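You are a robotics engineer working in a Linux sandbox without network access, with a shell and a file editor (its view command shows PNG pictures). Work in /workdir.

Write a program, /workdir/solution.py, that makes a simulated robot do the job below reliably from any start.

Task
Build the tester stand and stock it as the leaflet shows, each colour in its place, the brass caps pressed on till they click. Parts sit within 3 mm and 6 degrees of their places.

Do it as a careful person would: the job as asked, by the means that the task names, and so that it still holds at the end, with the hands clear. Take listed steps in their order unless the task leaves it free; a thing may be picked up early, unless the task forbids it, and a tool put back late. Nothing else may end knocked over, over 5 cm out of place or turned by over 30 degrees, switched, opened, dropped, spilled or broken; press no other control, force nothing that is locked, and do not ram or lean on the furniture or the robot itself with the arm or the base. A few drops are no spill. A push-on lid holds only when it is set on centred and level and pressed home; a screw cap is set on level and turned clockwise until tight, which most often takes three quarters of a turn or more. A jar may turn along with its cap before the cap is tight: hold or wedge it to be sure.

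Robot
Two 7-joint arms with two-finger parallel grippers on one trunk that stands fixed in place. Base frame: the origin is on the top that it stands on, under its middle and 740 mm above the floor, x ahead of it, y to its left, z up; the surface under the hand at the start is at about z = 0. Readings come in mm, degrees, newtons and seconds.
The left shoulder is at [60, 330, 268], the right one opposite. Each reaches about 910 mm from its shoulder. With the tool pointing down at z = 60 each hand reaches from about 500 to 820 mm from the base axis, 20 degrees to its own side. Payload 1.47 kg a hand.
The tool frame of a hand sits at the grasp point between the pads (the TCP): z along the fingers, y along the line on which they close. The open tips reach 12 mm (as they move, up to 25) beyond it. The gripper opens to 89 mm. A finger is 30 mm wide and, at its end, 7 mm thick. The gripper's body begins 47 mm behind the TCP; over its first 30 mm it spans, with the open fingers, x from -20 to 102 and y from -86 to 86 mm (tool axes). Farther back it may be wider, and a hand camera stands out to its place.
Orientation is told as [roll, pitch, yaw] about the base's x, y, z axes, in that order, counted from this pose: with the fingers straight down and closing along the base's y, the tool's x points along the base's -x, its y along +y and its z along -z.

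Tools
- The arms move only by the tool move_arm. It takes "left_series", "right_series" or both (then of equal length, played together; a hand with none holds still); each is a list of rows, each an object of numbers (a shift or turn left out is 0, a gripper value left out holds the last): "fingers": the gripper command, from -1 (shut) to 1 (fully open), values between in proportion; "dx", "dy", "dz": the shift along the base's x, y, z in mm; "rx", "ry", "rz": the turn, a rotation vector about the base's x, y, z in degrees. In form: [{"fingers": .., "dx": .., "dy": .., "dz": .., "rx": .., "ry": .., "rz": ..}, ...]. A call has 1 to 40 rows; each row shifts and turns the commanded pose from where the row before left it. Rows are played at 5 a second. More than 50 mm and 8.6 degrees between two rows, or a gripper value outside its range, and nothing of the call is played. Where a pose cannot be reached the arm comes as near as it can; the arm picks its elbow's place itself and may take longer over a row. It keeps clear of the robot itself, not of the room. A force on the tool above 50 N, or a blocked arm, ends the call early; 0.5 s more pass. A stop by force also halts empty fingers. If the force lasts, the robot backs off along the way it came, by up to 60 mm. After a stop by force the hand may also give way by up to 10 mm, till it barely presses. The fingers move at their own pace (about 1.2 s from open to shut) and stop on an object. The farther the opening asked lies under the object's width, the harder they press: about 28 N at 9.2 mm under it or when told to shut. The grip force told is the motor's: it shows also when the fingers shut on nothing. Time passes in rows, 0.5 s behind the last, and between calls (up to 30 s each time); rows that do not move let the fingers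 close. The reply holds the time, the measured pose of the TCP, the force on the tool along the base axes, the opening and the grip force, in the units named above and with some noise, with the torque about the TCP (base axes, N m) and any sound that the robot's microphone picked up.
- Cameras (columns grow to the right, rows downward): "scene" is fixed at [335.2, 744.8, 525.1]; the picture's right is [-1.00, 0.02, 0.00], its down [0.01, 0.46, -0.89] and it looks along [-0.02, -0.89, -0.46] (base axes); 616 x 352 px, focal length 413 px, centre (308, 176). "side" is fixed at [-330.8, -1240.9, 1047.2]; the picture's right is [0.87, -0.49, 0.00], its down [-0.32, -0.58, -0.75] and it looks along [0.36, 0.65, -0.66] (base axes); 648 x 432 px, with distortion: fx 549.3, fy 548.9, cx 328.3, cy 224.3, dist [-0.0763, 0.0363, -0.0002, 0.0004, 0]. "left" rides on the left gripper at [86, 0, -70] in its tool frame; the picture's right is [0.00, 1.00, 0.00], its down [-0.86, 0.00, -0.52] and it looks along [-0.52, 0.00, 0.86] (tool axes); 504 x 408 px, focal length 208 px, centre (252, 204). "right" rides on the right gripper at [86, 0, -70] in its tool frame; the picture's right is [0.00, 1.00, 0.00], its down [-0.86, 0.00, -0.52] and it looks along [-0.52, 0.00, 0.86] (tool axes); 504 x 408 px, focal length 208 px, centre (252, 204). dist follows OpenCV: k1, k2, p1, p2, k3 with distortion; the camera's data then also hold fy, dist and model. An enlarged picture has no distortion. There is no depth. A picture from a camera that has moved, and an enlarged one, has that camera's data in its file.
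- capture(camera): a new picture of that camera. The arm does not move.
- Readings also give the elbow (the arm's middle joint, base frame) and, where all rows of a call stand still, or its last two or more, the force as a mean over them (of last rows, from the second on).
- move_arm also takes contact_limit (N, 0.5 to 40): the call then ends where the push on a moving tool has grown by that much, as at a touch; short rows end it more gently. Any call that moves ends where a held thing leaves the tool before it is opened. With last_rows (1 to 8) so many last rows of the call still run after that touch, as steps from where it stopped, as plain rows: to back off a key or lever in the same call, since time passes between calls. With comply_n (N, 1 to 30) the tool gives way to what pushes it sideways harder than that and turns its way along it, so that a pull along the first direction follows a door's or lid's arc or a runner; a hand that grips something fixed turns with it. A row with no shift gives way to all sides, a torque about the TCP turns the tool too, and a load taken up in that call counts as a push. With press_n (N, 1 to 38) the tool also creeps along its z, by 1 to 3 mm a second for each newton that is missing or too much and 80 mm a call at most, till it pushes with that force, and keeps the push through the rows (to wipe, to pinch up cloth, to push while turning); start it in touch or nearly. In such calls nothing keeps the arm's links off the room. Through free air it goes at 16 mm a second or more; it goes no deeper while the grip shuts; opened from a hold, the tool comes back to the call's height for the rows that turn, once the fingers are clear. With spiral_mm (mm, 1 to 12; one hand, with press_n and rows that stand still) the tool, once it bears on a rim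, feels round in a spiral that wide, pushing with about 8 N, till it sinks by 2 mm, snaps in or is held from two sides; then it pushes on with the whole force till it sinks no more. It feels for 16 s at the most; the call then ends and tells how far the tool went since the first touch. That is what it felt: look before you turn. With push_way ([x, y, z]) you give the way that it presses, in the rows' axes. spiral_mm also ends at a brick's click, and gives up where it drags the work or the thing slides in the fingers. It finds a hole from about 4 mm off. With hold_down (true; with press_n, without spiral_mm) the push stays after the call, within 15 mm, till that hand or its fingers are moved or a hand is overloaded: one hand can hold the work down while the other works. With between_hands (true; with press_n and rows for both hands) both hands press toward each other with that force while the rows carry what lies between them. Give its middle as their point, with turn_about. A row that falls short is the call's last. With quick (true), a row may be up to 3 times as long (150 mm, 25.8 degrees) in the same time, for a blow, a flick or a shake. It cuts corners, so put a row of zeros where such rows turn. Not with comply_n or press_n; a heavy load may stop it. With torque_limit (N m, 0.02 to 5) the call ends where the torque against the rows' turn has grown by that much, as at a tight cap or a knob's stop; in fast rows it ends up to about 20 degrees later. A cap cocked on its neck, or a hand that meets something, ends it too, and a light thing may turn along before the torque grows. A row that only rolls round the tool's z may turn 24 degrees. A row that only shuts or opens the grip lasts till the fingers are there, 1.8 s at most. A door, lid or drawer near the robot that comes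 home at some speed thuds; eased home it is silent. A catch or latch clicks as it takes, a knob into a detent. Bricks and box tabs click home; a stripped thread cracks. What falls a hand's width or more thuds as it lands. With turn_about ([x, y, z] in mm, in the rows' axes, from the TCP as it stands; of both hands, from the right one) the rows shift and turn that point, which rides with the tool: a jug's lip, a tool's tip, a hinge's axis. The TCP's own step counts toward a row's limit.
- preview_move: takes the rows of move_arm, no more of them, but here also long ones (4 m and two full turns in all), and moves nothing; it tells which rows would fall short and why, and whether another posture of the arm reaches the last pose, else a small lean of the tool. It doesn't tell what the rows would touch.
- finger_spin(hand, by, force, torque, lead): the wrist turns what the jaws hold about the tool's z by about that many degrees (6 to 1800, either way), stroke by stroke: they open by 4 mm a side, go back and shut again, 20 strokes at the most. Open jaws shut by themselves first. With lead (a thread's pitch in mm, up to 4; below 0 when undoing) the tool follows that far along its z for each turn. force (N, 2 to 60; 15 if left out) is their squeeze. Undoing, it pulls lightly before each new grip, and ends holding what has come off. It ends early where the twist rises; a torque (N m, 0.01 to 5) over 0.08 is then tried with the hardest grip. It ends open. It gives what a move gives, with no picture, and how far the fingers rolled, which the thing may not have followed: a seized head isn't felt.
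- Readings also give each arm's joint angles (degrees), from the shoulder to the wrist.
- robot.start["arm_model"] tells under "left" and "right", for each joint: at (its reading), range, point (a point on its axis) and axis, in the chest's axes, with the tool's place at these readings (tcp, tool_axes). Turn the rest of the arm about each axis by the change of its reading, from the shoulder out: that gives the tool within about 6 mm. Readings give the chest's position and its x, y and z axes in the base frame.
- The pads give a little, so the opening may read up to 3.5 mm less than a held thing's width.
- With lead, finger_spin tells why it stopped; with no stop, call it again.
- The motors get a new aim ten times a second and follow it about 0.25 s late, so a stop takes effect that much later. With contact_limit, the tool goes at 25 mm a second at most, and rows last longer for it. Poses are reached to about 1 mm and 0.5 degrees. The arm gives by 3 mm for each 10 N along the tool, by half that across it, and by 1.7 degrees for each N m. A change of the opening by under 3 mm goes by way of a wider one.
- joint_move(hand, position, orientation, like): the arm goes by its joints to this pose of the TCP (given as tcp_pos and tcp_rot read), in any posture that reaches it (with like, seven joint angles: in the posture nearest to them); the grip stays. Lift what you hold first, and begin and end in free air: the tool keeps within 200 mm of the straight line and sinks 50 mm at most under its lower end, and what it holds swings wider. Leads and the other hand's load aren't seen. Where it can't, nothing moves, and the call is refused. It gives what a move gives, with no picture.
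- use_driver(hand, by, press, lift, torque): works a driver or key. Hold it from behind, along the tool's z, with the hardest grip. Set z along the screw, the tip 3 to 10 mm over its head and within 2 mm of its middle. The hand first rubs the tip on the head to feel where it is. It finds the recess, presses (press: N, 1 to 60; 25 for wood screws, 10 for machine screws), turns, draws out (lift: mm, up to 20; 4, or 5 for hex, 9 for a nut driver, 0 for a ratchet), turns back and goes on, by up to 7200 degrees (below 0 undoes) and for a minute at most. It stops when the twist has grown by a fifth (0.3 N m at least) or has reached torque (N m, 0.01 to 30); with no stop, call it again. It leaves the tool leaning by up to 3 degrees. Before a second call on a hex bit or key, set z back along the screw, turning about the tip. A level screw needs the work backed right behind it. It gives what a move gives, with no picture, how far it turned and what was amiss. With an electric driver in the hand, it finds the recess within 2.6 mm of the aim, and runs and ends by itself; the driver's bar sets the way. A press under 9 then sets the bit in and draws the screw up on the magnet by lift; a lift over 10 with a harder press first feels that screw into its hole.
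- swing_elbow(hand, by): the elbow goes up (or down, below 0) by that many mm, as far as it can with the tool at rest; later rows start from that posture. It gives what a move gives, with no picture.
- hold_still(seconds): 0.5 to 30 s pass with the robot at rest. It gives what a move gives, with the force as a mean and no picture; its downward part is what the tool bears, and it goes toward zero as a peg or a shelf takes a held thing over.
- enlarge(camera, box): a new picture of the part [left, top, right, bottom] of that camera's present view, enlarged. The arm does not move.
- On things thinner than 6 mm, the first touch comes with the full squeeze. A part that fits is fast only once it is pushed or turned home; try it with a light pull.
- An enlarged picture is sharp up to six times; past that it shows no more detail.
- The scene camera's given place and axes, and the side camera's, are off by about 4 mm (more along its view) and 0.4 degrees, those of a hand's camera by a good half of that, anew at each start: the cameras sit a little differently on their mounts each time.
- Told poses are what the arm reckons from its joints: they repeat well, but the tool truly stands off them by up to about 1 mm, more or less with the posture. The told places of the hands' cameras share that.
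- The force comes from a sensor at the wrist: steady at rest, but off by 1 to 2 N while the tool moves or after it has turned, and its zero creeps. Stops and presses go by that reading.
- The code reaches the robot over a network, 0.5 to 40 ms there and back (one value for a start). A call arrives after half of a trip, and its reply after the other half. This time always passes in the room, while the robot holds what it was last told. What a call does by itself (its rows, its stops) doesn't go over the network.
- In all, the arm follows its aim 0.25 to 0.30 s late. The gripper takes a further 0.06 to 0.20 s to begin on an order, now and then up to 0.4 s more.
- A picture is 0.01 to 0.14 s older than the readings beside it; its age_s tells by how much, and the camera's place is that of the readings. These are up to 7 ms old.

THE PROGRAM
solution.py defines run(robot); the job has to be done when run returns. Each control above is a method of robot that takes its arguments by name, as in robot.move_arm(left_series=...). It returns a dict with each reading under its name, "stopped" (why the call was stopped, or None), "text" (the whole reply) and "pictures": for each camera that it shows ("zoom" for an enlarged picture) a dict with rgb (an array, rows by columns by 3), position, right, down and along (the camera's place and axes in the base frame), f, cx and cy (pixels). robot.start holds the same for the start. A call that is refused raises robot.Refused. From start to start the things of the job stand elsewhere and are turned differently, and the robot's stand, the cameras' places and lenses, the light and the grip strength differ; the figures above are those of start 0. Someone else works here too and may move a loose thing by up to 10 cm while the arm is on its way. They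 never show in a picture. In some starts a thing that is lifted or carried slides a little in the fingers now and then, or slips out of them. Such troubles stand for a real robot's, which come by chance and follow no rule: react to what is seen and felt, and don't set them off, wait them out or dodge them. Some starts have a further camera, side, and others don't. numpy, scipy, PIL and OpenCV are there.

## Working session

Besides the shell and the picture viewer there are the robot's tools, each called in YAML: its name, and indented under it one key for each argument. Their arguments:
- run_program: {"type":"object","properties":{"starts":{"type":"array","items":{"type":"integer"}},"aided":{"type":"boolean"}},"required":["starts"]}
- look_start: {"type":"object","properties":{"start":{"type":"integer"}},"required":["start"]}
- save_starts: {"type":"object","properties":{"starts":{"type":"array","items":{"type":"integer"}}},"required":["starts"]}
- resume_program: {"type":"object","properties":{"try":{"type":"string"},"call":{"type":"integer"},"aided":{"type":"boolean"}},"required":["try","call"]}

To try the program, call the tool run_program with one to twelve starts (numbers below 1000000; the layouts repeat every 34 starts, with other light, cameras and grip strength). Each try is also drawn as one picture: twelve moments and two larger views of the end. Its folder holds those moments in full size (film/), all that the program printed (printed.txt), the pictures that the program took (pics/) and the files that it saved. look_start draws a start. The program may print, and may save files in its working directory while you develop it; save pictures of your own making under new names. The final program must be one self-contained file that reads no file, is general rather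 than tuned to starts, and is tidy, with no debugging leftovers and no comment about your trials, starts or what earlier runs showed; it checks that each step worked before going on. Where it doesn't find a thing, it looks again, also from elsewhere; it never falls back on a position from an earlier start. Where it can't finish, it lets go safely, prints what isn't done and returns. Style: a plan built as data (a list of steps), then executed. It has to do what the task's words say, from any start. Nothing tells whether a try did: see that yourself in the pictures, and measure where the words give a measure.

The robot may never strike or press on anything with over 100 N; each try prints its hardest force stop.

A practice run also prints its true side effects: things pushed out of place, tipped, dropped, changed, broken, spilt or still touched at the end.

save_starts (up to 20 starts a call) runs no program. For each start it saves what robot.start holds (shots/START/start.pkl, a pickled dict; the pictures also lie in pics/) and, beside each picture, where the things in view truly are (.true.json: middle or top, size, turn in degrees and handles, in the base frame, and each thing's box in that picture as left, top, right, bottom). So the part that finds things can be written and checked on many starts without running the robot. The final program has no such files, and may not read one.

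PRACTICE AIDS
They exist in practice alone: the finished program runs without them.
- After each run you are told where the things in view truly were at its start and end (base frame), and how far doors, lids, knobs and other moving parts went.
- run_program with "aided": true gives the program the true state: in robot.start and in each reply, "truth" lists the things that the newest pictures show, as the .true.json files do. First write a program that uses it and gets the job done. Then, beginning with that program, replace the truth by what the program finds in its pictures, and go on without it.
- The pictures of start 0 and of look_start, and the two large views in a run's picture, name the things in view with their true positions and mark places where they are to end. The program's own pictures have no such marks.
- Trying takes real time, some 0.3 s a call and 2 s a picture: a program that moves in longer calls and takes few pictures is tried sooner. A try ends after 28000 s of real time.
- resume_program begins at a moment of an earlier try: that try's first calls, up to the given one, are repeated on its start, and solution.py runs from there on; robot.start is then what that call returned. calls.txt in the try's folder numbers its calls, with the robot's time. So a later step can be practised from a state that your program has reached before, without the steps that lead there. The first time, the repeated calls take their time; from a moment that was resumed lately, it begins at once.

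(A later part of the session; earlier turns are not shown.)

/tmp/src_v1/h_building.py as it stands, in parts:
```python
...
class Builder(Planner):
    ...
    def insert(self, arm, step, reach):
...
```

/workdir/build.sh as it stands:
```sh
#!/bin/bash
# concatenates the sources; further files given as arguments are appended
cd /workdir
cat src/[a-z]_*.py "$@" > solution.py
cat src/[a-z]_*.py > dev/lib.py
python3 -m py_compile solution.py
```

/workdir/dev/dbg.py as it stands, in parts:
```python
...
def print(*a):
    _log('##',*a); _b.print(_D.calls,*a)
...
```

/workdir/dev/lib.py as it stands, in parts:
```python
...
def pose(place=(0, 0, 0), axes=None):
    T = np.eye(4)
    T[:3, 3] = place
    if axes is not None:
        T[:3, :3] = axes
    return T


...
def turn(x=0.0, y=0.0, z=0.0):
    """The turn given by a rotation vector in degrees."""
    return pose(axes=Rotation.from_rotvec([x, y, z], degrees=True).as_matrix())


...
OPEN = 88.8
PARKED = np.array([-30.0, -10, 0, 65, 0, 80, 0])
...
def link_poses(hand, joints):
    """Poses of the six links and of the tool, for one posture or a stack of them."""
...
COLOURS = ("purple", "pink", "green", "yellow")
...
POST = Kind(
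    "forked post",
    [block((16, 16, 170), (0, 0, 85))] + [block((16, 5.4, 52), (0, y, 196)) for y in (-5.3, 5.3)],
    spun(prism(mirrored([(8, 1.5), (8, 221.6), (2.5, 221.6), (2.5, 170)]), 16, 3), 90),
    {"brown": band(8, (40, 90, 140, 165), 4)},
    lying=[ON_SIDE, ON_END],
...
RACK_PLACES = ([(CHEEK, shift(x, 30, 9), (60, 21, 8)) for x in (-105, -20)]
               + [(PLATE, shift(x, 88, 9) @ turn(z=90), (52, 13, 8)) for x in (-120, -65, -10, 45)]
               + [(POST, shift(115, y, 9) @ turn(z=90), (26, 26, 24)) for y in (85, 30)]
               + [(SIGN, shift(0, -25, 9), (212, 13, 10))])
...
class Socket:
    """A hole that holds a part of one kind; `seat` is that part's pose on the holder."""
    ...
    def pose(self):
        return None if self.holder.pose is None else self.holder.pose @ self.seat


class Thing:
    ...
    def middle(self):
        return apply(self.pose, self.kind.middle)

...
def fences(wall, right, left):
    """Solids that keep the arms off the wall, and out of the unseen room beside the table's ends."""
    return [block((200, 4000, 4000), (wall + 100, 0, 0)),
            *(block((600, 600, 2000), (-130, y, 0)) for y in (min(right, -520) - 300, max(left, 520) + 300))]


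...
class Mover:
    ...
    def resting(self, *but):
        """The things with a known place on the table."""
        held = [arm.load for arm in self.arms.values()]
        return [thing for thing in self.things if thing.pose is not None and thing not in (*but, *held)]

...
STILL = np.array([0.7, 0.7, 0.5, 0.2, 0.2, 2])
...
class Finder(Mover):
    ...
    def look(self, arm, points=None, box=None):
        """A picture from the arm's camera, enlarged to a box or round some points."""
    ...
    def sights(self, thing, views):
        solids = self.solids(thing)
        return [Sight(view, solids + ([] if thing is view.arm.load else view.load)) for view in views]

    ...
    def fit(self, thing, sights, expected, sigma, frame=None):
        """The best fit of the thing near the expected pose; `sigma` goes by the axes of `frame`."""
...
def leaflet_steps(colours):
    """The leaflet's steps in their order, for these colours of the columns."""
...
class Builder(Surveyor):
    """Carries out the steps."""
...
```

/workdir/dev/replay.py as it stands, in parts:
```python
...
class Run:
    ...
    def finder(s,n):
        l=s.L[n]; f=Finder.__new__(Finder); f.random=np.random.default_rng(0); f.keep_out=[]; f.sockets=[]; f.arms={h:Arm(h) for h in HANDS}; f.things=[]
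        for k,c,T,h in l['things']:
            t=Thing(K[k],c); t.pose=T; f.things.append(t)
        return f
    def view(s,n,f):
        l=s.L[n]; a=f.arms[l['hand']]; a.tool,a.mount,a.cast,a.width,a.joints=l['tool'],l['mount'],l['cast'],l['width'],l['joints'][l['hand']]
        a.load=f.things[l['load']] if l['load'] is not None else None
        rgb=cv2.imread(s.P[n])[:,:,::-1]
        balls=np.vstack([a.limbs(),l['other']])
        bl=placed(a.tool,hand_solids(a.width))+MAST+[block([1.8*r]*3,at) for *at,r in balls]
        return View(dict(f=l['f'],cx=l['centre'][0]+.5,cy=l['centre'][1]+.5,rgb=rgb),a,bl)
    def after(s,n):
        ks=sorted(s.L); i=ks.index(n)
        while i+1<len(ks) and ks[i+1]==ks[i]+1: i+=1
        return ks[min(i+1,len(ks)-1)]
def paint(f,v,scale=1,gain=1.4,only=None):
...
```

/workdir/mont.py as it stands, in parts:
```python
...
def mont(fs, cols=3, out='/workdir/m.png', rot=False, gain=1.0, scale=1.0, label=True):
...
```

```bash
cd /workdir && cat dev/top.py; ls runs/032_start73 runs/032_start73/film; cat runs/032_start73/printed.txt | tail -30 | cut -c1-250
```

```text
"""Top view drawing of a builder's world."""
from mock import *
import cv2
def top(b,extra=(),balls=(),scale=0.9,marks=()):
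    H,W=int(820*scale),int(1560*scale); im=np.full((H,W,3),235,np.uint8)
    def px(p): p=np.asarray(p); return np.stack([(700-p[...,1])*scale,(760-p[...,0])*scale],-1).round().astype(np.int32)
    C=dict(purple=(200,60,130),pink=(170,130,250),green=(60,160,60),yellow=(0,210,240))
    items=[(s,(90,90,90)) for s in MAST[:2]+FEET]+[(s,C.get(t.colour) or ((120,170,210) if not t.kind.grips else (0,140,200) if t.kind is CAP else (40,80,140))) for t in b.things if t.pose is not None for s in t.solids()]+[(s,(0,0,255)) for s in extra]
    for s,c in sorted(items,key=lambda i:i[0].pose[2,3]):
        P=apply(s.pose,s.half*(np.vstack([spokes(12)+UP,spokes(12)-UP]) if s.round else lattice(*[(-1,1)]*3)))
        h=cv2.convexHull(px(P)); cv2.fillConvexPoly(im,h,c); cv2.polylines(im,[h],True,(0,0,0),1)
    for B_ in balls:
        for x in B_: cv2.circle(im,tuple(px(x[:3]).tolist()),int(x[3]*scale),(255,0,0),1)
    for m in marks: cv2.drawMarker(im,tuple(px(m).tolist()),(0,0,255),0,8)
    return im
def upto(n,k):
    b=B(n); steps=b.known()
    for st in steps[:k]:
        th=[t for t in b.suited(st) if t.socket not in b.seats][0]; b.truth[th]=st.socket.pose(); b.settle(th,b.truth[th]); st.clicked=st.click
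    b.undone(steps)
    for h,a in b.arms.items(): a.joints=PARKED.copy(); a.tool=a.aim=link_poses(h,PARKED)[-1]; b.robot.set(h,PARKED)
    return b,steps
if __name__=='__main__':
    ims=[]
    for n,k in ((2,18),(3,3),(8,7)):
        b,steps=upto(n,k); th=b.suited(steps[k])[0] if n!=3 else b.suited(steps[4])[0]
        ims.append(top(b,marks=b.clear_spots(th),scale=.5)); print(n,th,th.middle(),th.pose[:3,2],len(b.usable(th)),b.base.pose[:3,3],heading(b.base.pose[:3,0]))
    cv2.imwrite('/workdir/m.png',np.vstack(ims))
runs/032_start73:
calls.txt
film
film.png
log.txt
looks.pkl
pics
printed.txt
solution.py

runs/032_start73/film:
00_0s.png
01_75s.png
02_124s.png
03_206s.png
04_323s.png
05_511s.png
06_707s.png
07_968s.png
08_1192s.png
09_1468s.png
10_1715s.png
11_2090s.png
55 cheek at -132 mm: the cheek slipped out of the fingers
264 pink cream jar at -31 mm: the pink cream jar slipped out of the fingers
488 forked post at +110 mm: the forked post slipped out of the fingers
506 forked post at +110 mm: the forked post slipped out of the fingers
518 forked post at +110 mm: the forked post has moved
541 forked post at +110 mm: the forked post has moved
548 forked post at +110 mm: the forked post has moved
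555 forked post at +110 mm: the forked post has moved
580 forked post at +110 mm: the forked post has moved
588 forked post at +110 mm: the forked post has moved
814 header sign at +0 mm: the header sign does not go in
1029 header sign at +0 mm: the header sign does not go in
1234 header sign at +0 mm: the header sign does not go in
1351 CAPPED
```

```bash
cd /workdir && awk '$1>=488 && $1<=690' runs/032_start73/log.txt | grep -vE 'swing' | cut -c1-165 | awk '$1<=520 || $1>=590' | head -150
```

```text
 488  772 ## forked post at +110 mm: the forked post slipped out of the fingers
 489  774   play r 1 [0. 0. 0. 0. 0. 0.] w8.0 F [-0.2  0.1  0.1] err [ 0.6 -0.8 -0.1  0.2  0.3 -0.1] moved [0.1 0.  0. ] 
 490  776   play r 1 [0. 0. 0. 0. 0. 0.] w88.8 F [0.  0.1 0.2] err [ 0.5 -0.8 -0.1  0.2  0.3 -0.1] moved [-0.1  0.   0. ] 
 491  776   fit forked post [491] 7/6 n120  [ 0.1 -0.1  0.1 -0.5  0.4 -0.1] BAD
 491  776   fit forked post [491] 21/6 n70  [-1.1 -0.4  0.1 -2.   0.6 -1.5] BAD
 491  776   fit forked post [491] 22/49 n54  [-0.5 -0.6  0.  -0.5  0.5 -0. ] BAD
 491  776   search forked post ('65/80 n154', [577.0, -337.0, 26.0], 97) 
 491  776   fit forked post [491] 77/80 n167 STILL [ 0.1  0.  -0.1  0.   0.  -0. ] 
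 491  776   fit forked post [491] 80/80 n167 LOOSE [ 1.1  0.8 -2.8  0.1 -0.6 -0.2] 
 491  776   fit base [491] 75/87 n141 STILL [ 0.5  0.6  0.2 -0.   0.   0. ] 
 491  776   fit leaflet [491] 45/74 n87 STILL [-0.2  0.2  0.1 -0.   0.1 -0.3] 
 491  776   fit rack [491] 74/86 n106 STILL [-0.4 -0.2 -0.1  0.  -0.  -0.2] 
 491  776   fit board [491] 75/94 n45 STILL [-0.2  0.2  0.1 -0.  -0.  -0.2] 
 491  776   fit purple name plate [491] 0/0 n0 STILL [-0.  0.  0.  0.  0.  0.] BAD
 491  776   fit pink name plate [491] 0/0 n0 STILL [0. 0. 0. 0. 0. 0.] BAD
 491  776   fit green name plate [491] 50/44 n57 STILL [ 0.1 -0.  -0.1 -0.  -0.  -0.2] 
 491  776   fit yellow name plate [491] 48/48 n61 STILL [ 0.5  0.1 -0.2 -0.   0.  -0.1] 
 491  776   fit forked post [491] 56/77 n106 STILL [ 0.8  0.3  0.   0.  -0.1  2.9] 
 491  776   fit forked post [491] 80/80 n167 STILL [ 0.   0.  -0.1  0.  -0.  -0. ] 
 491  776   fit header sign [491] 73/82 n182 STILL [-0.1  0.1  0.  -0.1 -0.  -0.1] 
 491  776   fit purple serum bottle [491] 65/6 n25 STILL [ 0.5  0.1 -0.1  0.  -0.   0. ] 
 491  776   fit pink serum bottle [491] 0/0 n0 STILL [-0.  0.  0.  0.  0.  0.] BAD
 491  776   fit green serum bottle [491] 0/0 n0 STILL [0. 0. 0. 0. 0. 0.] BAD
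 491  776   fit yellow serum bottle [491] 58/58 n39 STILL [ 1.2  0.6 -0.2 -0.   0.   0. ] 
 491  776   fit purple cream jar [491] 0/0 n0 STILL [0. 0. 0. 0. 0. 0.] BAD
 491  776   fit pink cream jar [491] 0/0 n0 STILL [0. 0. 0. 0. 0. 0.] BAD
 491  776   fit green cream jar [491] 60/41 n20 STILL [ 0.3  0.3  0.  -0.   0.  -0. ] 
 491  776   fit yellow cream jar [491] 73/37 n38 STILL [ 0.3  0.2 -0.1 -0.   0.  -0. ] 
 491  776   fit brass cap [491] 78/61 n71 STILL [ 0.4 -0.2 -0.1  0.   0.  -0.1] 
 491  776   fit brass cap [491] 51/2 n14 STILL [ 0.   0.1  0.2 -0.  -0.  -0. ] BAD
 499  798   fit forked post [493, 495, 497, 499] 41/74 n990 STILL [ 0.  -0.4  1.2 -0.1  0.3  0.3] 
 499  798   fit forked post [493, 495, 497, 499] 62/81 n986 LOOSE [  0.6  -2.    0.7 -14.9   1.3   2.4] 
 499  798   fit forked post [493, 495, 497, 499] 14/46 n333  [ 1.6  0.3 -0.8  2.2 -1.  -1.1] BAD
 499  798   fit forked post [493, 495, 497, 499] 17/19 n472  [ 1.4  1.4 -0.2  1.9 -1.6 -0.6] BAD
 499  798   fit forked post [493, 495, 497, 499] 15/59 n156  [-0.2 -0.8  0.  -0.1  0.3  0.1] BAD
 499  798   search forked post ('61/83 n909', [580.0, -338.0, 23.0], 98) 
 499  798   fit forked post [493, 495, 497, 499] 63/84 n906  [ 0.8 -0.1 -0.3 -0.6  0.2  0.1] 
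 499  798   fit forked post [493, 495, 497, 499] 60/81 n887  [ 1.2 -0.1 -0.2 -0.5 -0.  -0. ] 
 499  798   fit forked post [493, 495, 497, 499] 63/83 n909  [ 0. -0. -0. -0.  0.  0.] 
 499  798   fit forked post [493, 495, 497, 499] 60/81 n886  [ 0.6 -0.  -0.   0.1 -0.2 -0.1] 
 499  798   fit forked post [493, 495, 497, 499] 63/79 n986 STILL [-0.6  0.   0.2  0.  -0.  -0. ] 
 499  798   fit forked post [493, 495, 497, 499] 62/80 n986 LOOSE [-0.9  0.   0.3  0.3 -0.2 -0.1] 
 499  798   fit base [493, 495, 497, 499] 82/92 n148 STILL [ 0.2  0.7  0.2 -0.   0.   0.1] 
 499  798   fit leaflet [493, 495, 497, 499] 49/52 n43 STILL [-0.1  0.   0.  -0.   0.  -0. ] 
 499  798   fit rack [493, 495, 497, 499] 79/93 n336 STILL [-1.  -0.  -0.3  0.  -0.   0. ] 
 499  798   fit board [493, 495, 497, 499] 74/71 n24 STILL [-0.1  0.3  0.3 -0.1 -0.   0.1] 
 499  798   fit purple name plate [493, 495, 497, 499] 0/0 n0 STILL [-0.  0.  0.  0.  0.  0.] BAD
 499  798   fit pink name plate [493, 495, 497, 499] 0/0 n0 STILL [0. 0. 0. 0. 0. 0.] BAD
 499  798   fit green name plate [493, 495, 497, 499] 0/0 n0 STILL [0. 0. 0. 0. 0. 0.] BAD
 499  798   fit yellow name plate [493, 495, 497, 499] 0/0 n0 STILL [-0.  0.  0.  0.  0.  0.] BAD
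 499  798   fit forked post [493, 495, 497, 499] 41/2 n20 STILL [ 0.3  0.3  0.   0.  -0.   0.3] BAD
 499  798   fit forked post [493, 495, 497, 499] 63/80 n986 STILL [-0.2  0.   0.1  0.  -0.  -0. ] 
 499  798   fit header sign [493, 495, 497, 499] 60/92 n393 STILL [-0.6  0.4 -0.  -0.1 -0.1 -0.1] 
 499  798   fit purple serum bottle [493, 495, 497, 499] 0/0 n0 STILL [-0.  0.  0.  0.  0.  0.] BAD
 499  798   fit pink serum bottle [493, 495, 497, 499] 0/0 n0 STILL [-0.  0.  0.  0.  0.  0.] BAD
 499  798   fit green serum bottle [493, 495, 497, 499] 0/0 n0 STILL [0. 0. 0. 0. 0. 0.] BAD
 499  798   fit yellow serum bottle [493, 495, 497, 499] 39/56 n23 STILL [ 0.2  0.8  0.1  0.  -0.   0.1] 
 499  798   fit purple cream jar [493, 495, 497, 499] 0/0 n0 STILL [0. 0. 0. 0. 0. 0.] BAD
 499  798   fit pink cream jar [493, 495, 497, 499] 52/2 n6 STILL [-0.  0.  0. -0. -0. -0.] BAD
 499  798   fit green cream jar [493, 495, 497, 499] 51/2 n5 STILL [ 0.  0. -0. -0.  0. -0.] BAD
 499  798   fit yellow cream jar [493, 495, 497, 499] 60/2 n12 STILL [-0.2  0.1  0.2 -0.  -0.  -0. ] BAD
 499  798   fit brass cap [493, 495, 497, 499] 69/73 n199 STILL [ 0.4  0.   0.1 -0.  -0.   0.5] 
 499  798   fit brass cap [493, 495, 497, 499] 0/0 n0 STILL [0. 0. 0. 0. 0. 0.] BAD
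 499  798 EXAMINED forked post ([579.0, -338.0, 24.0], 98)
 499  798 PICK forked post [ 579. -338.   24.] tilt 98 right 1.2 w16 lean 90 to [316.  77. 405.] tilt 62
 501  817   fit forked post [501] 79/52 n158 STILL [-0.  -0.1  0.2 -0.1  0.  -0.1] 
 501  817   fit forked post [501] 83/53 n251 LOOSE [ 0.2 -0.3 -0.1 -1.9  0.4  0.2] 
 502  821   play r 3 [  0.3   0.3 -78.2  -1.9   0.4   0.2] w26.0 F [0.1 0.1 0.2] err [ 0.1  0.1 -0.2 -0.1 -0.  -0.1] moved [  0.    0.6 -78.5] 
 503  821   fit forked post [503] 75/61 n112 STILL [-0.  -0.3 -0.2  0.  -0.  -0.1] 
 503  821   fit forked post [503] 76/62 n129 LOOSE [-0.8 -0.9 -0.4 -4.  -0.1  0.5] 
 503  821   fit forked post [501, 503] 76/63 n276 STILL [-0.1  0.2 -0.   0.   0.   0.1] 
 503  821   fit forked post [501, 503] 76/63 n276 LOOSE [-0.1  0.2 -0.1  0.4  0.  -0. ] 
 504  824   play r 8 [ -0.1  -0.2 -22.3   0.    0.   -0. ] w26.0 F [0.  0.3 0.2] err [ 0.2  0.2 -0.1 -0.1 -0.  -0. ] moved [  0.   -0.1 -22.1] 
 505  825   play r 1 [0. 0. 0. 0. 0. 0.] w16.0 F [0.  0.1 0.2] err [ 0.3  0.2 -0.1 -0.1 -0.  -0. ] moved [0.1 0.  0. ] 
 506  827    STOPPED move_arm stopped in row 8 (right hand): the held thing left the tool; the commanded pose is now the measured one
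 506  827 ## forked post at +110 mm: the forked post slipped out of the fingers
 507  829   play r 1 [0. 0. 0. 0. 0. 0.] w8.0 F [ 0.  -0.1  0.2] err [0. 0. 0. 0. 0. 0.] moved [2.3 0.  3.5] 
 508  830   play r 3 [ 0.  0. 20.  0.  0.  0.] w8.0 F [0.2 0.  0. ] err [0. 0. 0. 0. 0. 0.] moved [-3.9  0.2 13.9] 
 509  831   play r 2 [ 0.  0. 10.  0.  0.  0.] w8.0 F [0.1 0.1 0.3] err [ 0.2 -0.2  0.   0.   0.   0. ] moved [ 0.2 -0.2 10. ] 
 510  833   play r 1 [0. 0. 0. 0. 0. 0.] w88.5 F [ 0.1 -0.1  0.2] err [ 0.2 -0.2 -0.1  0.   0.   0. ] moved [ 0.   0.  -0.1] 
 511  833   fit forked post [511] 15/0 n68  [ 0.1 -1.   0.  -0.6  0.  -0.1] BAD
 511  833   fit forked post [511] 19/17 n123  [ 3.8 -2.6 -0.8 -0.1 -2.6  1.5] BAD
 511  833   fit forked post [511] 13/35 n72  [-0.6 -1.9  0.  -0.4  0.1  0.4] BAD
 511  833   search forked post ('60/67 n155', [679.0, -349.0, 17.0], 87) 
 511  833   fit forked post [511] 66/67 n98 STILL [-0.   0.1 -0.1  0.  -0.   0.1] 
 511  833   fit forked post [511] 75/67 n159 LOOSE [-3.5  0.1 -1.6  0.1  1.1 -0.1] 
 511  833   fit base [511] 69/82 n86 STILL [ 0.   0.7  0.3 -0.   0.   0.3] 
 511  833   fit leaflet [511] 0/0 n0 STILL [ 0.  0. -0.  0.  0.  0.] BAD
 511  833   fit rack [511] 71/78 n105 STILL [-0.4  0.3 -0.1  0.  -0.  -0. ] 
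 511  833   fit board [511] 47/67 n19 STILL [-0.2  0.2  0.4 -0.1  0.1  0.6] 
 511  833   fit purple name plate [511] 0/0 n0 STILL [-0.  0.  0.  0.  0.  0.] BAD
 511  833   fit pink name plate [511] 0/0 n0 STILL [0. 0. 0. 0. 0. 0.] BAD
 511  833   fit green name plate [511] 0/0 n0 STILL [0. 0. 0. 0. 0. 0.] BAD
 511  833   fit yellow name plate [511] 0/0 n0 STILL [-0.  0.  0.  0.  0.  0.] BAD
 511  833   fit forked post [511] 61/67 n61 STILL [ 0.7  0.8  0.   0.1 -0.1  0.6] 
 511  833   fit forked post [511] 68/67 n100 STILL [-0.   0.1 -0.   0.   0.   0.1] 
 511  833   fit header sign [511] 57/73 n87 STILL [-0.1  0.4 -0.1 -0.  -0.   0.1] 
 511  833   fit purple serum bottle [511] 0/0 n0 STILL [-0.  0.  0.  0.  0.  0.] BAD
 511  833   fit pink serum bottle [511] 0/0 n0 STILL [-0.  0.  0.  0.  0.  0.] BAD
 511  833   fit green serum bottle [511] 0/0 n0 STILL [0. 0. 0. 0. 0. 0.] BAD
 511  833   fit yellow serum bottle [511] 21/2 n6 STILL [ 0.1 -0.  -0.2  0.   0.  -0. ] BAD
 511  833   fit purple cream jar [511] 0/0 n0 STILL [0. 0. 0. 0. 0. 0.] BAD
 511  833   fit pink cream jar [511] 0/0 n0 STILL [0. 0. 0. 0. 0. 0.] BAD
 511  833   fit green cream jar [511] 22/1 n3 STILL [ 0.1  0.2  0.   0.  -0.  -0. ] BAD
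 511  833   fit yellow cream jar [511] 62/59 n16 STILL [-0.2  0.1  0.3 -0.  -0.  -0. ] 
 511  833   fit brass cap [511] 66/58 n67 STILL [ 0.1  0.4  0.1 -0.  -0.   0.2] 
 511  833   fit brass cap [511] 0/0 n0 STILL [0. 0. 0. 0. 0. 0.] BAD
 513  838 EXAMINED forked post ([676.0, -349.0, 15.0], 86)
 513  838 PICK forked post [ 676. -349.   15.] tilt 86 right 4.3 w16 lean -37 to [ 332. -232.  121.] tilt 0
 516  844   fit forked post [516] 45/40 n176 STILL [-0.1 -0.5  0.1  0.   0.   0. ] 
 516  844   fit forked post [516] 48/45 n159 LOOSE [-8.2 -0.4 -1.8 -1.2  1.5  0.1] 
 517  848   play r 3 [ -7.5  -0.  -87.7  -1.2   1.5   0.1] w32.0 F [-0.2  0.2  0.1] err [-0.3 -0.1  0.3  0.1 -0.  -0. ] moved [ -7.4  -0.1 -87.9] 
 518  848   fit forked post [518] 50/40 n146 STILL [ 0.1 -0.3 -0.  -0.1  0.   0.3] 
 518  848   fit forked post [518] 56/60 n145 LOOSE [-2.6 -0.6 -1.9 -2.4  2.1  0.4] 
 518  848   fit forked post [516, 518] 41/66 n385 STILL [ 0.   0.3  0.1  0.2  0.  -0.1] 
 518  848   fit forked post [516, 518] 54/66 n290 LOOSE [-10.4   1.3  -0.2   5.2   2.9  -0.9] 
 518  848 ## forked post at +110 mm: the forked post has moved
 519  850   play r 6 [ 0.  0. 90.  0.  0.  0.] w32.0 F [-0.2  0.2  0. ] err [-0.1 -0.4  0.9  0.1 -0.  -0.1] moved [ 0.2 -0.3 90.6] 
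 520  852   play r 1 [0. 0. 0. 0. 0. 0.] w88.8 F [ 0.   0.2 -0.1] err [ 0.  -0.2  0.8  0.1 -0.  -0. ] moved [ 0.1  0.2 -0.1] 
 590  976   play r 1 [0. 0. 0. 0. 0. 0.] w88.8 F [0.  0.1 0.1] err [ 0.8  0.8 -0.2 -0.2  0.  -0. ] moved [0.9 0.2 0.7] 
 591  976   fit base [591] 0/0 n0 STILL [-0.  0.  0.  0.  0.  0.] BAD
 591  976   fit leaflet [591] 37/1 n16 STILL [-0.  -0.  -0.   0.  -0.  -0.2] 
 591  976   fit rack [591] 65/38 n28 STILL [-0.4  0.  -0.   0.   0.   0.2] 
 591  976   fit board [591] 0/0 n0 STILL [-0.  0. -0.  0.  0.  0.] BAD
 591  976   fit purple name plate [591] 0/0 n0 STILL [-0.  0.  0.  0.  0.  0.] BAD
 591  976   fit pink name plate [591] 0/0 n0 STILL [0. 0. 0. 0. 0. 0.] BAD
 591  976   fit green name plate [591] 0/0 n0 STILL [0. 0. 0. 0. 0. 0.] BAD
 591  976   fit yellow name plate [591] 0/0 n0 STILL [-0.  0.  0.  0.  0.  0.] BAD
 591  976   fit forked post [591] 0/0 n0 STILL [0. 0. 0. 0. 0. 0.] BAD
 591  976   fit forked post [591] 73/80 n244 STILL [ 0.1  0.1  0.  -0.1  0.   0.1] 
 591  976   fit header sign [591] 0/0 n0 STILL [0. 0. 0. 0. 0. 0.] BAD
 591  976   fit purple serum bottle [591] 0/0 n0 STILL [-0.  0.  0.  0.  0.  0.] BAD
 591  976   fit pink serum bottle [591] 0/0 n0 STILL [-0.  0.  0.  0.  0.  0.] BAD
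 591  976   fit green serum bottle [591] 0/0 n0 STILL [0. 0. 0. 0. 0. 0.] BAD
 591  976   fit yellow serum bottle [591] 0/0 n0 STILL [-0.  0.  0.  0.  0.  0.] BAD
 591  976   fit purple cream jar [591] 0/0 n0 STILL [0. 0. 0. 0. 0. 0.] BAD
 591  976   fit pink cream jar [591] 0/0 n0 STILL [0. 0. 0. 0. 0. 0.] BAD
 591  976   fit green cream jar [591] 0/0 n0 STILL [-0.  0.  0.  0.  0.  0.] BAD
 591  976   fit yellow cream jar [591] 0/0 n0 STILL [-0.  0.  0.  0.  0.  0.] BAD
 591  976   fit brass cap [591] 0/0 n0 STILL [-0.  0.  0.  0.  0.  0.] BAD
 591  976   fit brass cap [591] 0/0 n0 STILL [0. 0. 0. 0. 0. 0.] BAD
 591  976 PICK forked post [ 580. -344.   24.] tilt 82 right 7.2 w16 lean 75 to [ 332. -232.  121.] tilt 0
 594  983   fit forked post [594] 76/80 n204 STILL [-0.3  0.5 -0.3 -0.2 -0.1 -0. ] 
 594  983   fit forked post [594] 73/80 n134 LOOSE [-0.7  0.5 -0.5 -1.5 -0.4  0.1] 
 595  986   play r 3 [ -0.4   0.7 -68.4  -0.2  -0.1  -0. ] w31.5 F [0. 0. 0.] err [ 0.1 -0.1 -0.1  0.3  0.2  0.1] moved [ -0.6   0.2 -68.4] 
 596  986   fit forked post [596] 68/71 n95 STILL [-0.3  0.2 -0.3 -0.  -0.   0. ] 
 596  986   fit forked post [596] 74/71 n105 LOOSE [-0.3 -0.7 -0.4 -7.1  0.3  1. ] 
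 596  986   fit forked post [594, 596] 75/85 n304 STILL [ 0.2 -0.1 -0.   0.  -0.1 -0. ] 
 596  986   fit forked post [594, 596] 76/85 n356 LOOSE [ 0.4 -0.1 -0.3 -0.  -0.2 -0. ] 
 597  989   play r 8 [ -0.1   1.9 -22.5  -7.1   0.2   1. ] w31.5 F [-0.2 -0.2  0.3] err [ 0.5 -0.3  0.3  0.1 -0.  -0.1] moved [  0.3   1.7 -22.1] 
```

```bash
cd /workdir && awk '$1>=619 && $1<=646' runs/032_start73/log.txt | grep -vE 'swing' | cut -c1-165; python3 dev/replay.py 032_start73 638 640 642 676 | tail -1
```

```text
 619 1025 SINK forked post at +110 mm True proud -0.9 calls 7 at [ 0.1  0.9 -0.9  0.1 -0.  -0.2]
 620 1026   play r 1 [0. 0. 0. 0. 0. 0.] w24.0 F [-0.1 -0.2  0. ] err [ 0.   0.  -0.1  0.   0.   0. ] moved [ 0.   0.  -0.1] 
 621 1028   play r 6 [ 0.  0. 90.  0.  0.  0.] w24.0 F [-0.3 -0.1 -0.3] err [ 0.  -0.1  0.4  0.  -0.2 -0. ] moved [ 0.  -0.1 90.5] 
 623 1028   fit base [622, 623] 70/60 n99 FIRM [-0.2 -0.4  0.2  0.   0.   0.1] 
 623 1028   fit base [622, 623] 69/60 n100 FLAT [-0.1 -0.5  0.3 -0.   0.   0.1] 
 623 1028   fit forked post [622, 623] 62/19 n116 STILL [ 0.3  0.5 -0.1 -0.   0.1  0.3] 
 623 1028   fit forked post [622, 623] 53/26 n120 PROUD [-0.7  0.6 20.7 -0.1 -0.7  0. ] 
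 623 1028 PICK header sign [ 345. -450.   35.] tilt 0 right 0.2 w4 lean 0 to [ 332. -121.  192.] tilt 0
 626 1032   fit rack [626] 77/79 n131 STILL [-0.7  0.  -0.4 -0.   0.1 -0.1] 
 627 1032   fit header sign [627] 85/82 n137 STILL [-0.2 -0.2  0.1  0.   0.  -0. ] 
 628 1036   play r 3 [ -0.2  -0.3 -77.9   0.    0.   -0. ] w19.5 F [0.  0.  0.1] err [-0.4  0.5  0.2  0.   0.2  0.1] moved [ -0.9  -0.2 -77.4] 
 629 1036   fit header sign [629] 83/66 n91 STILL [-0.2 -0.3  0.   0.   0.  -0.1] 
 629 1036   fit header sign [627, 629] 85/82 n228 STILL [-0.3 -0.3  0.2  0.   0.  -0.1] 
 630 1038   play r 8 [ -0.1  -0.1 -22.    0.   -0.   -0. ] w19.5 F [0.  0.1 0. ] err [0.1 0.4 0.2 0.  0.2 0.1] moved [  0.4  -0.1 -22. ] 
 631 1040   play r 1 [0. 0. 0. 0. 0. 0.] w4.0 F [0.1 0.  0. ] err [0.1 0.4 0.1 0.  0.2 0.1] moved [ 0.   0.  -0.1] 
 632 1042   play r 8 [  0.   0. 120.   0.   0.   0.] w4.0 F [ 0.   0.2 -0.5] err [-0.2  0.8  0.1  0.   0.2  0.2] moved [ -0.3   0.4 120. ] 
 636 1047   fit header sign [635, 636] 85/67 n90 GRIPPED [ 0.1  0.3 -0.1  0.   0.   0.1] 
 636 1047   fit header sign [635, 636] 81/67 n89 SLID [ 1.3  0.3 -1.7  0.  -0.   0.1] 
 636 1047   fit header sign [635, 636] 81/65 n86 SLIPPED [ 0.2  0.3 -1.6  0.1  0.7  0.1] 
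 636 1047   fit base [635, 636] 73/84 n350 FIRM [-0.2  0.4  0.5 -0.   0.  -0.1] 
 636 1047   fit base [635, 636] 73/84 n349 FLAT [-0.1  0.4  0.5 -0.1  0.  -0.1] 
 636 1047   fit forked post [635, 636] 7/2 n5 SWAYED [ 0.  -0.2  0.   0.   0.  -0.1] BAD
 636 1047   fit forked post [635, 636] 43/2 n34 SWAYED [ 0.1 -0.1  0.   0.1  0.1 -0.2] BAD
 637 1049   play r 1 [ -0.5   0.1 -28.8   0.    0.   -0.2] w4.0 F [ 0.  -0.1 -0.5] err [-0.6  0.3 -0.1 -0.2 -0.1 -0.1] moved [ -1.4   0.  -29.3] 
 639 1049   fit base [638, 639] 78/85 n364 FIRM [-0.3 -0.1 -0.  -0.  -0.  -0.1] 
 639 1049   fit base [638, 639] 78/85 n364 FLAT [-0.3 -0.1 -0.   0.  -0.  -0.1] 
 639 1049   fit forked post [635, 636, 638, 639] 9/2 n5 SWAYED [ 0.  -0.3  0.   0.   0.  -0.1] BAD
 639 1049   fit forked post [635, 636, 638, 639] 53/2 n67 SWAYED [-0.  -0.  -0.   0.  -0.  -0.1] BAD
 640 1050   play r 1 [ 0.3 -0.4 -1.3  0.2  0.1  0.1] w4.0 F [ 0.3  0.1 -0.4] err [ 0.9  0.6  0.2  0.1 -0.2 -0.1] moved [ 1.8 -0.1 -0.9] 
 641 1051   play r 1 [-1.5 -0.3 -0.4 -0.3  0.1  0.1] w4.0 F [ 0.   0.  -0.7] err [ 0.1 -0.1  0.2 -0.1  0.1 -0.2] moved [-2.3 -1.1 -0.4] 
 642 1052   play r 1 [ 0.8  0.8  0.   0.2 -0.4  0.1] w4.0 F [-0.1 -0.3 -0.7] err [ 0.5  0.1 -0.1  0.1  0.  -0.2] moved [ 1.2  1.  -0.2] 
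 643 1056   play r 40 [  0.    0.  -39.9   0.    0.    0. ] w4.0 F [ 0.   0.3 -0.2] err [0. 0. 0. 0. 0. 0.] moved [  0.    0.5 -17.9] stopped in row 21 (right hand):
 644 1060   play r 13 [0. 0. 0. 0. 0. 0.] w4.0 F [0.3 0.6 4.5] err [0. 0. 0. 0. 0. 0.] moved [ 0.4 -0.2 -3.5] 
 645 1063   play r 13 [0. 0. 0. 0. 0. 0.] w4.0 F [0.  0.8 5.1] err [0. 0. 0. 0. 0. 0.] moved [ 0.4  0.3 -0.4] 
 646 1064   play r 2 [-1.3  0.2  2.5  0.   0.   0. ] w4.0 F [0.4 0.4 1.9] err [0. 0. 0. 0. 0. 0.] moved [-2.6 -0.3  0.3] 
```

View /workdir/m.png

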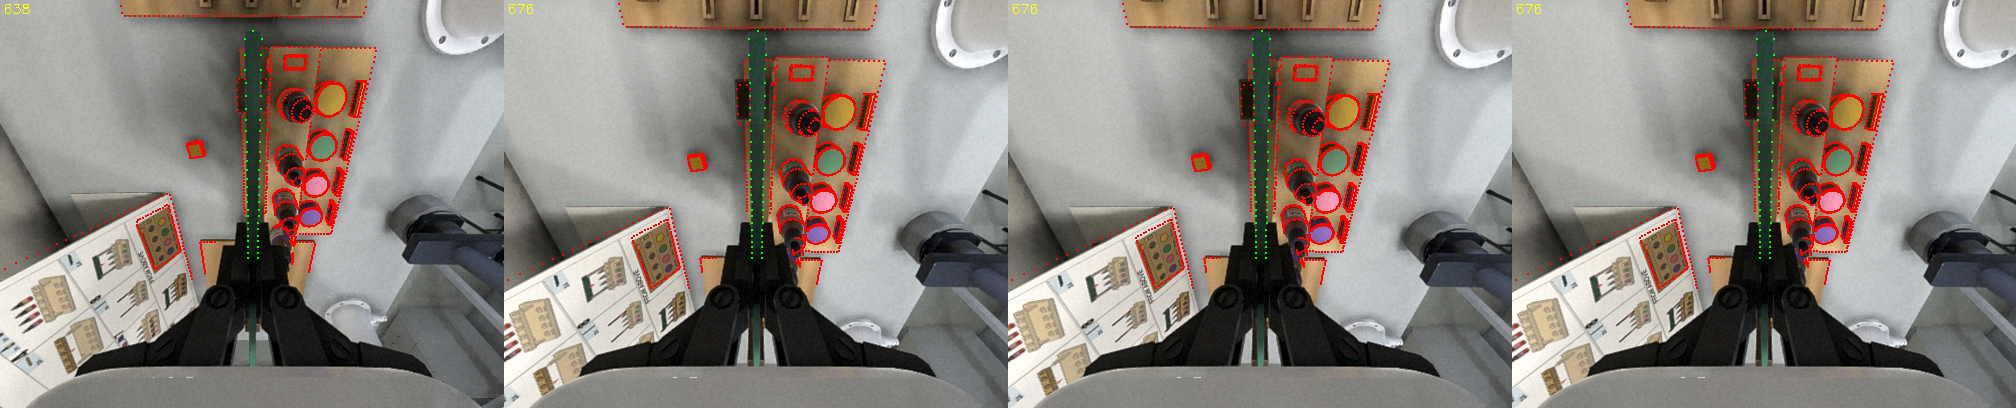

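View /workdir/runs/032_start73/film/09_1468s.png

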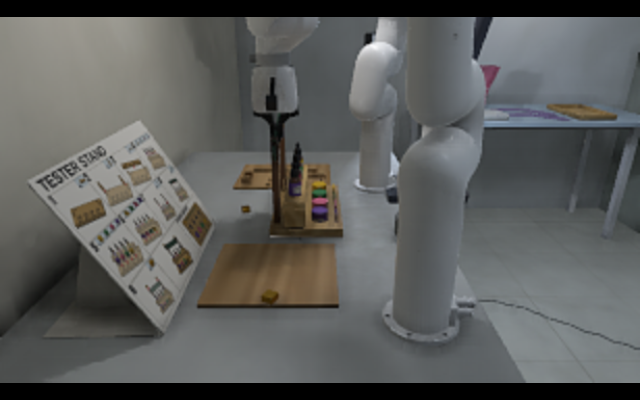

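```bash
cd /workdir && python3 - <<'E'
import sys; sys.path.insert(0,'dev')
from replay import *
R=Run('032_start73')
ims=[]
for n in (497,499,594,596,622,623):
    im=np.clip(cv2.imread(R.P[n])*1.8,0,255).astype(np.uint8); cv2.putText(im,str(n),(3,13),0,.45,(0,255,255),1); ims.append(im)
mont(ims,3)
E
awk '$1>=555 && $1<=591' runs/032_start73/log.txt | grep -E 'search|EXAM|PICK|##' | cut -c1-150
```

```text
 555  914 ## forked post at +110 mm: the forked post has moved
 575  953 PICK forked post [ 608. -345.   17.] tilt 80 right 6.4 w16 lean -45 to [ 332. -232.  121.] tilt 0
 580  963 ## forked post at +110 mm: the forked post has moved
 583  967 PICK forked post [ 594. -345.   22.] tilt 82 right 6.5 w16 lean -45 to [ 332. -232.  121.] tilt 0
 588  973 ## forked post at +110 mm: the forked post has moved
 591  976 PICK forked post [ 580. -344.   24.] tilt 82 right 7.2 w16 lean 75 to [ 332. -232.  121.] tilt 0
```

View /workdir/m.png

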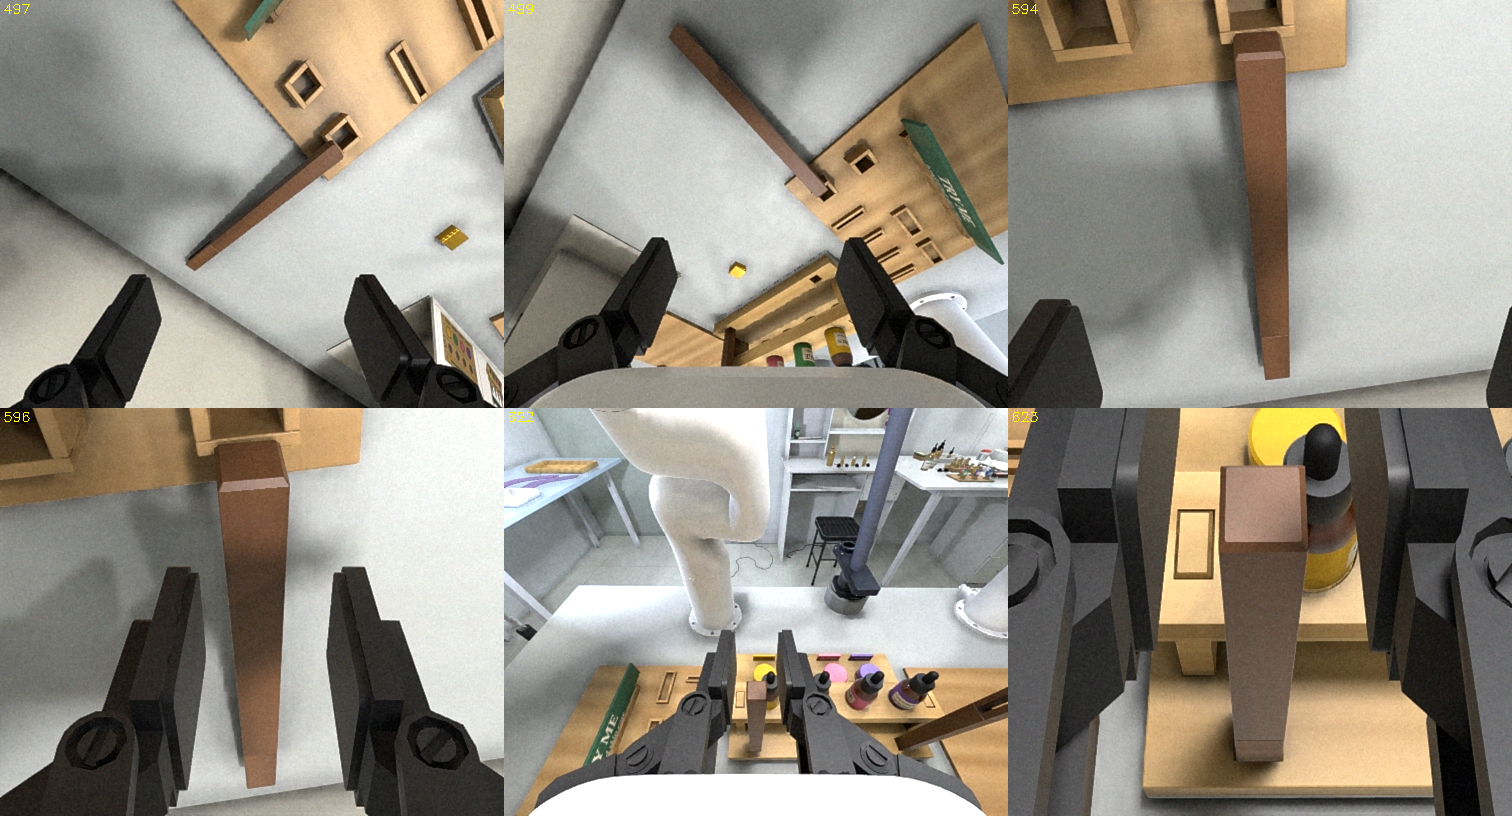

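```bash
cd /workdir && cat > dev/t24.py <<'E'
# flip test on the confirming views
from replay import *
import re
for d in sys.argv[1:]:
    R=Run(d); out=[]
    for line in open(R.d+'/log.txt'):
        m=re.match(r'\s*(\d+)\s+\d+ SINK (.*) at .* mm True',line)
        if not m or 'bottle' in m[2] or 'cap' in m[2]: continue
        n=min(k for k in R.L if k>int(m[1])); 
        if n+1 not in R.L: continue
        f=R.finder(n); prev=R.L[max(k for k in R.L if k<int(m[1]))]; th=f.things[prev['load']]
        views=[R.view(n,f),R.view(n+1,f)]; s=f.sights(th,views)
        ways=[np.eye(4),th.kind.flip]+([turn(z=90)] if th.kind is POST else [])
        fits=[f.fit(th,s,th.pose@w,STILL) for w in ways]
        out.append(th.kind.name.split()[-1][:4]+' '+'|'.join('%d/%d'%(100*x.edges,100*x.paint) for x in fits))
    print(d,'; '.join(out))
E
./build.sh; cd dev; python3 t24.py 032_start73 032_start68 032_start70 031_start41 031_start45 031_start48
```

```text
032_start73 chee 35/92|21/90; chee 42/84|21/62; shel 79/96|66/96; jar 66/94|63/0; jar 58/96|62/0; jar 64/94|70/0; jar 57/91|53/9; plat 60/94|59/73; plat 83/94|83/69; plat 80/88|80/57; plat 80/92|80/83; post 75/80|63/52|59/80; post 62/19|74/18|38/19
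032_start68 chee 57/80|38/2; chee 58/92|24/90; shel 78/96|63/96; jar 70/85|60/2; jar 68/82|57/1; jar 67/87|64/12; jar 54/93|55/33; plat 73/63|73/1; plat 85/85|86/39; plat 82/82|82/58; plat 83/95|84/86; post 79/72|69/47|65/72; post 81/80|72/50|68/80; sign 75/91|73/2
032_start70 chee 62/91|34/91; chee 57/83|28/63; shel 78/95|68/95; jar 69/94|68/2; jar 66/94|71/0; jar 71/94|76/0; jar 64/93|60/4; plat 67/94|66/74; plat 77/95|77/82; plat 63/92|63/66; plat 80/95|80/92; post 76/74|66/48|62/74; post 89/88|76/68|80/88; sign 86/89|84/2
031_start41 chee 52/88|35/79; chee 59/85|25/68; shel 79/96|69/96; jar 78/85|62/10; jar 67/93|68/0; jar 66/90|64/0; jar 69/96|66/24; plat 80/61|80/8; plat 85/72|85/13; plat 84/76|85/48; plat 83/93|83/92; post 84/47|73/32|71/47; post 80/81|68/53|65/81; sign 73/79|70/2
031_start45 chee 61/93|28/91; chee 57/94|24/92; shel 72/96|64/96; jar 65/77|66/0; jar 65/81|62/0; jar 66/85|67/3; jar 62/95|59/22; plat 83/75|84/45; plat 81/66|82/11; plat 83/77|84/58; plat 77/93|78/93; post 70/80|56/55|52/80; post 78/81|68/81|65/81; sign 78/88|74/2
031_start48 chee 35/93|19/90; chee 37/85|19/64; shel 77/95|66/95; jar 67/83|65/1; jar 60/95|70/0; jar 69/95|70/1; jar 61/88|55/19; plat 60/94|60/77; plat 83/95|83/74; plat 78/88|78/2; plat 83/83|83/2; post 71/81|59/53|55/81; post 62/81|50/60|49/81; sign 83/89|78/2
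```

```bash
cd /workdir && for s in 69 71 75; do echo == $s; grep -E '##|DROP|EXAMINED|DRAG|HANDOVER|STOPPED' runs/032_start$s/log.txt | cut -c1-130 | tail -14 | awk '!seen[substr($0,11)]++'; done
```

```text
== 69
 533  918 ## green name plate at +31 mm: there is no way to take the part
 545  945 EXAMINED green name plate ([417.0, -398.0, 8.0], 80)
 559  972 EXAMINED green name plate ([417.0, -398.0, 9.0], 80)
 602 1071 EXAMINED green name plate ([417.0, -398.0, 9.0], 81)
 651 1179 ## Not done: green name plate at +31 mm; forked post at -110 mm; forked post at +110 mm; header sign at +0 mm; brass cap
== 71
  96  212 ## cheek at +132 mm: the jaws missed the pink name plate
 120  259 ## cheek at +132 mm: the cheek has moved
 141  298 ## cheek at +132 mm: there is no way to take the part
 151  319 EXAMINED cheek ([215.0, -290.0, 12.0], 96)
 161  348 EXAMINED cheek ([216.0, -290.0, 13.0], 94)
 192  432 EXAMINED cheek ([216.0, -290.0, 12.0], 94)
 212  488 EXAMINED cheek ([215.0, -290.0, 13.0], 96)
 229  535 ## Not done: cheek at +132 mm; shelf at +0 mm; purple serum bottle at -93 mm; pink serum bottle at -31 mm; green serum b
== 75
 609 1031 ## header sign at +0 mm: there is no way to take the part
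 621 1052 EXAMINED header sign ([331.0, -100.0, 53.0], 0)
 673 1150 EXAMINED header sign ([331.0, -100.0, 52.0], 0)
 717 1238 ## Not done: header sign at +0 mm; brass cap at -110 mm; brass cap at +110 mm
```

```bash
cd /workdir && cat > dev/state.py <<'E'
"""Rebuilds a Builder from a logged look."""
from replay import *
import top as _top, copy
class _Dummy:
    pass
def builder(run,n=10**6):
    R=Run(run); n=max(k for k in R.L if k<=n); l=R.L[n]
    b=Builder.__new__(Builder); f=R.finder(n); b.__dict__.update(f.__dict__); b.whim=0
    b.base,b.leaflet,b.rack,b.board=b.things[:4]; b.parts=b.things[4:]
    layout=leaflet_steps(COLOURS); b.seats=[Socket(s.kind,b.base,s.seat) for s in layout]
    b.sockets=[Socket(k,b.rack,T) for k,T,_ in RACK_PLACES]+b.seats
    for t,(k,c,T,h) in zip(b.things,l['things']): t.socket=None if h is None else b.sockets[h]
    for s,so in zip(layout,b.seats): s.socket=so
    for h,a in b.arms.items(): a.joints=PARKED.copy(); a.tool=a.aim=link_poses(h,PARKED)[-1]; a.width=OPEN
    sides=[t.middle()[1] for t in b.resting()]
    b.keep_out=fences(b.leaflet.pose[0,3]+238,min(sides)-120,max(sides)+120)
    b.locked=[]; b.movable=b.parts
    return R,b,layout
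def near(b,p): return min(b.resting(),key=lambda t:np.linalg.norm(t.middle()-p)+1000*(not t.kind.grips))
E
cat > dev/t25.py <<'E'
from state import *
ims=[]
for run,ns in (('032_start69',(541,543)),('032_start71',(147,149)),('032_start75',(617,619))):
    R=Run(run)
    for n in ns:
        n=min(k for k in R.L if k>=n); f=R.finder(R.after(n)); im=paint(f,R.view(n,f)); cv2.putText(im,run[-2:]+' '+str(n),(3,13),0,.45,(0,255,255),1); ims.append(im)
mont([ims[k] for k in (0,2,4,1,3,5)],3)
E
cd dev && python3 t25.py
```

```text
(no output)
```

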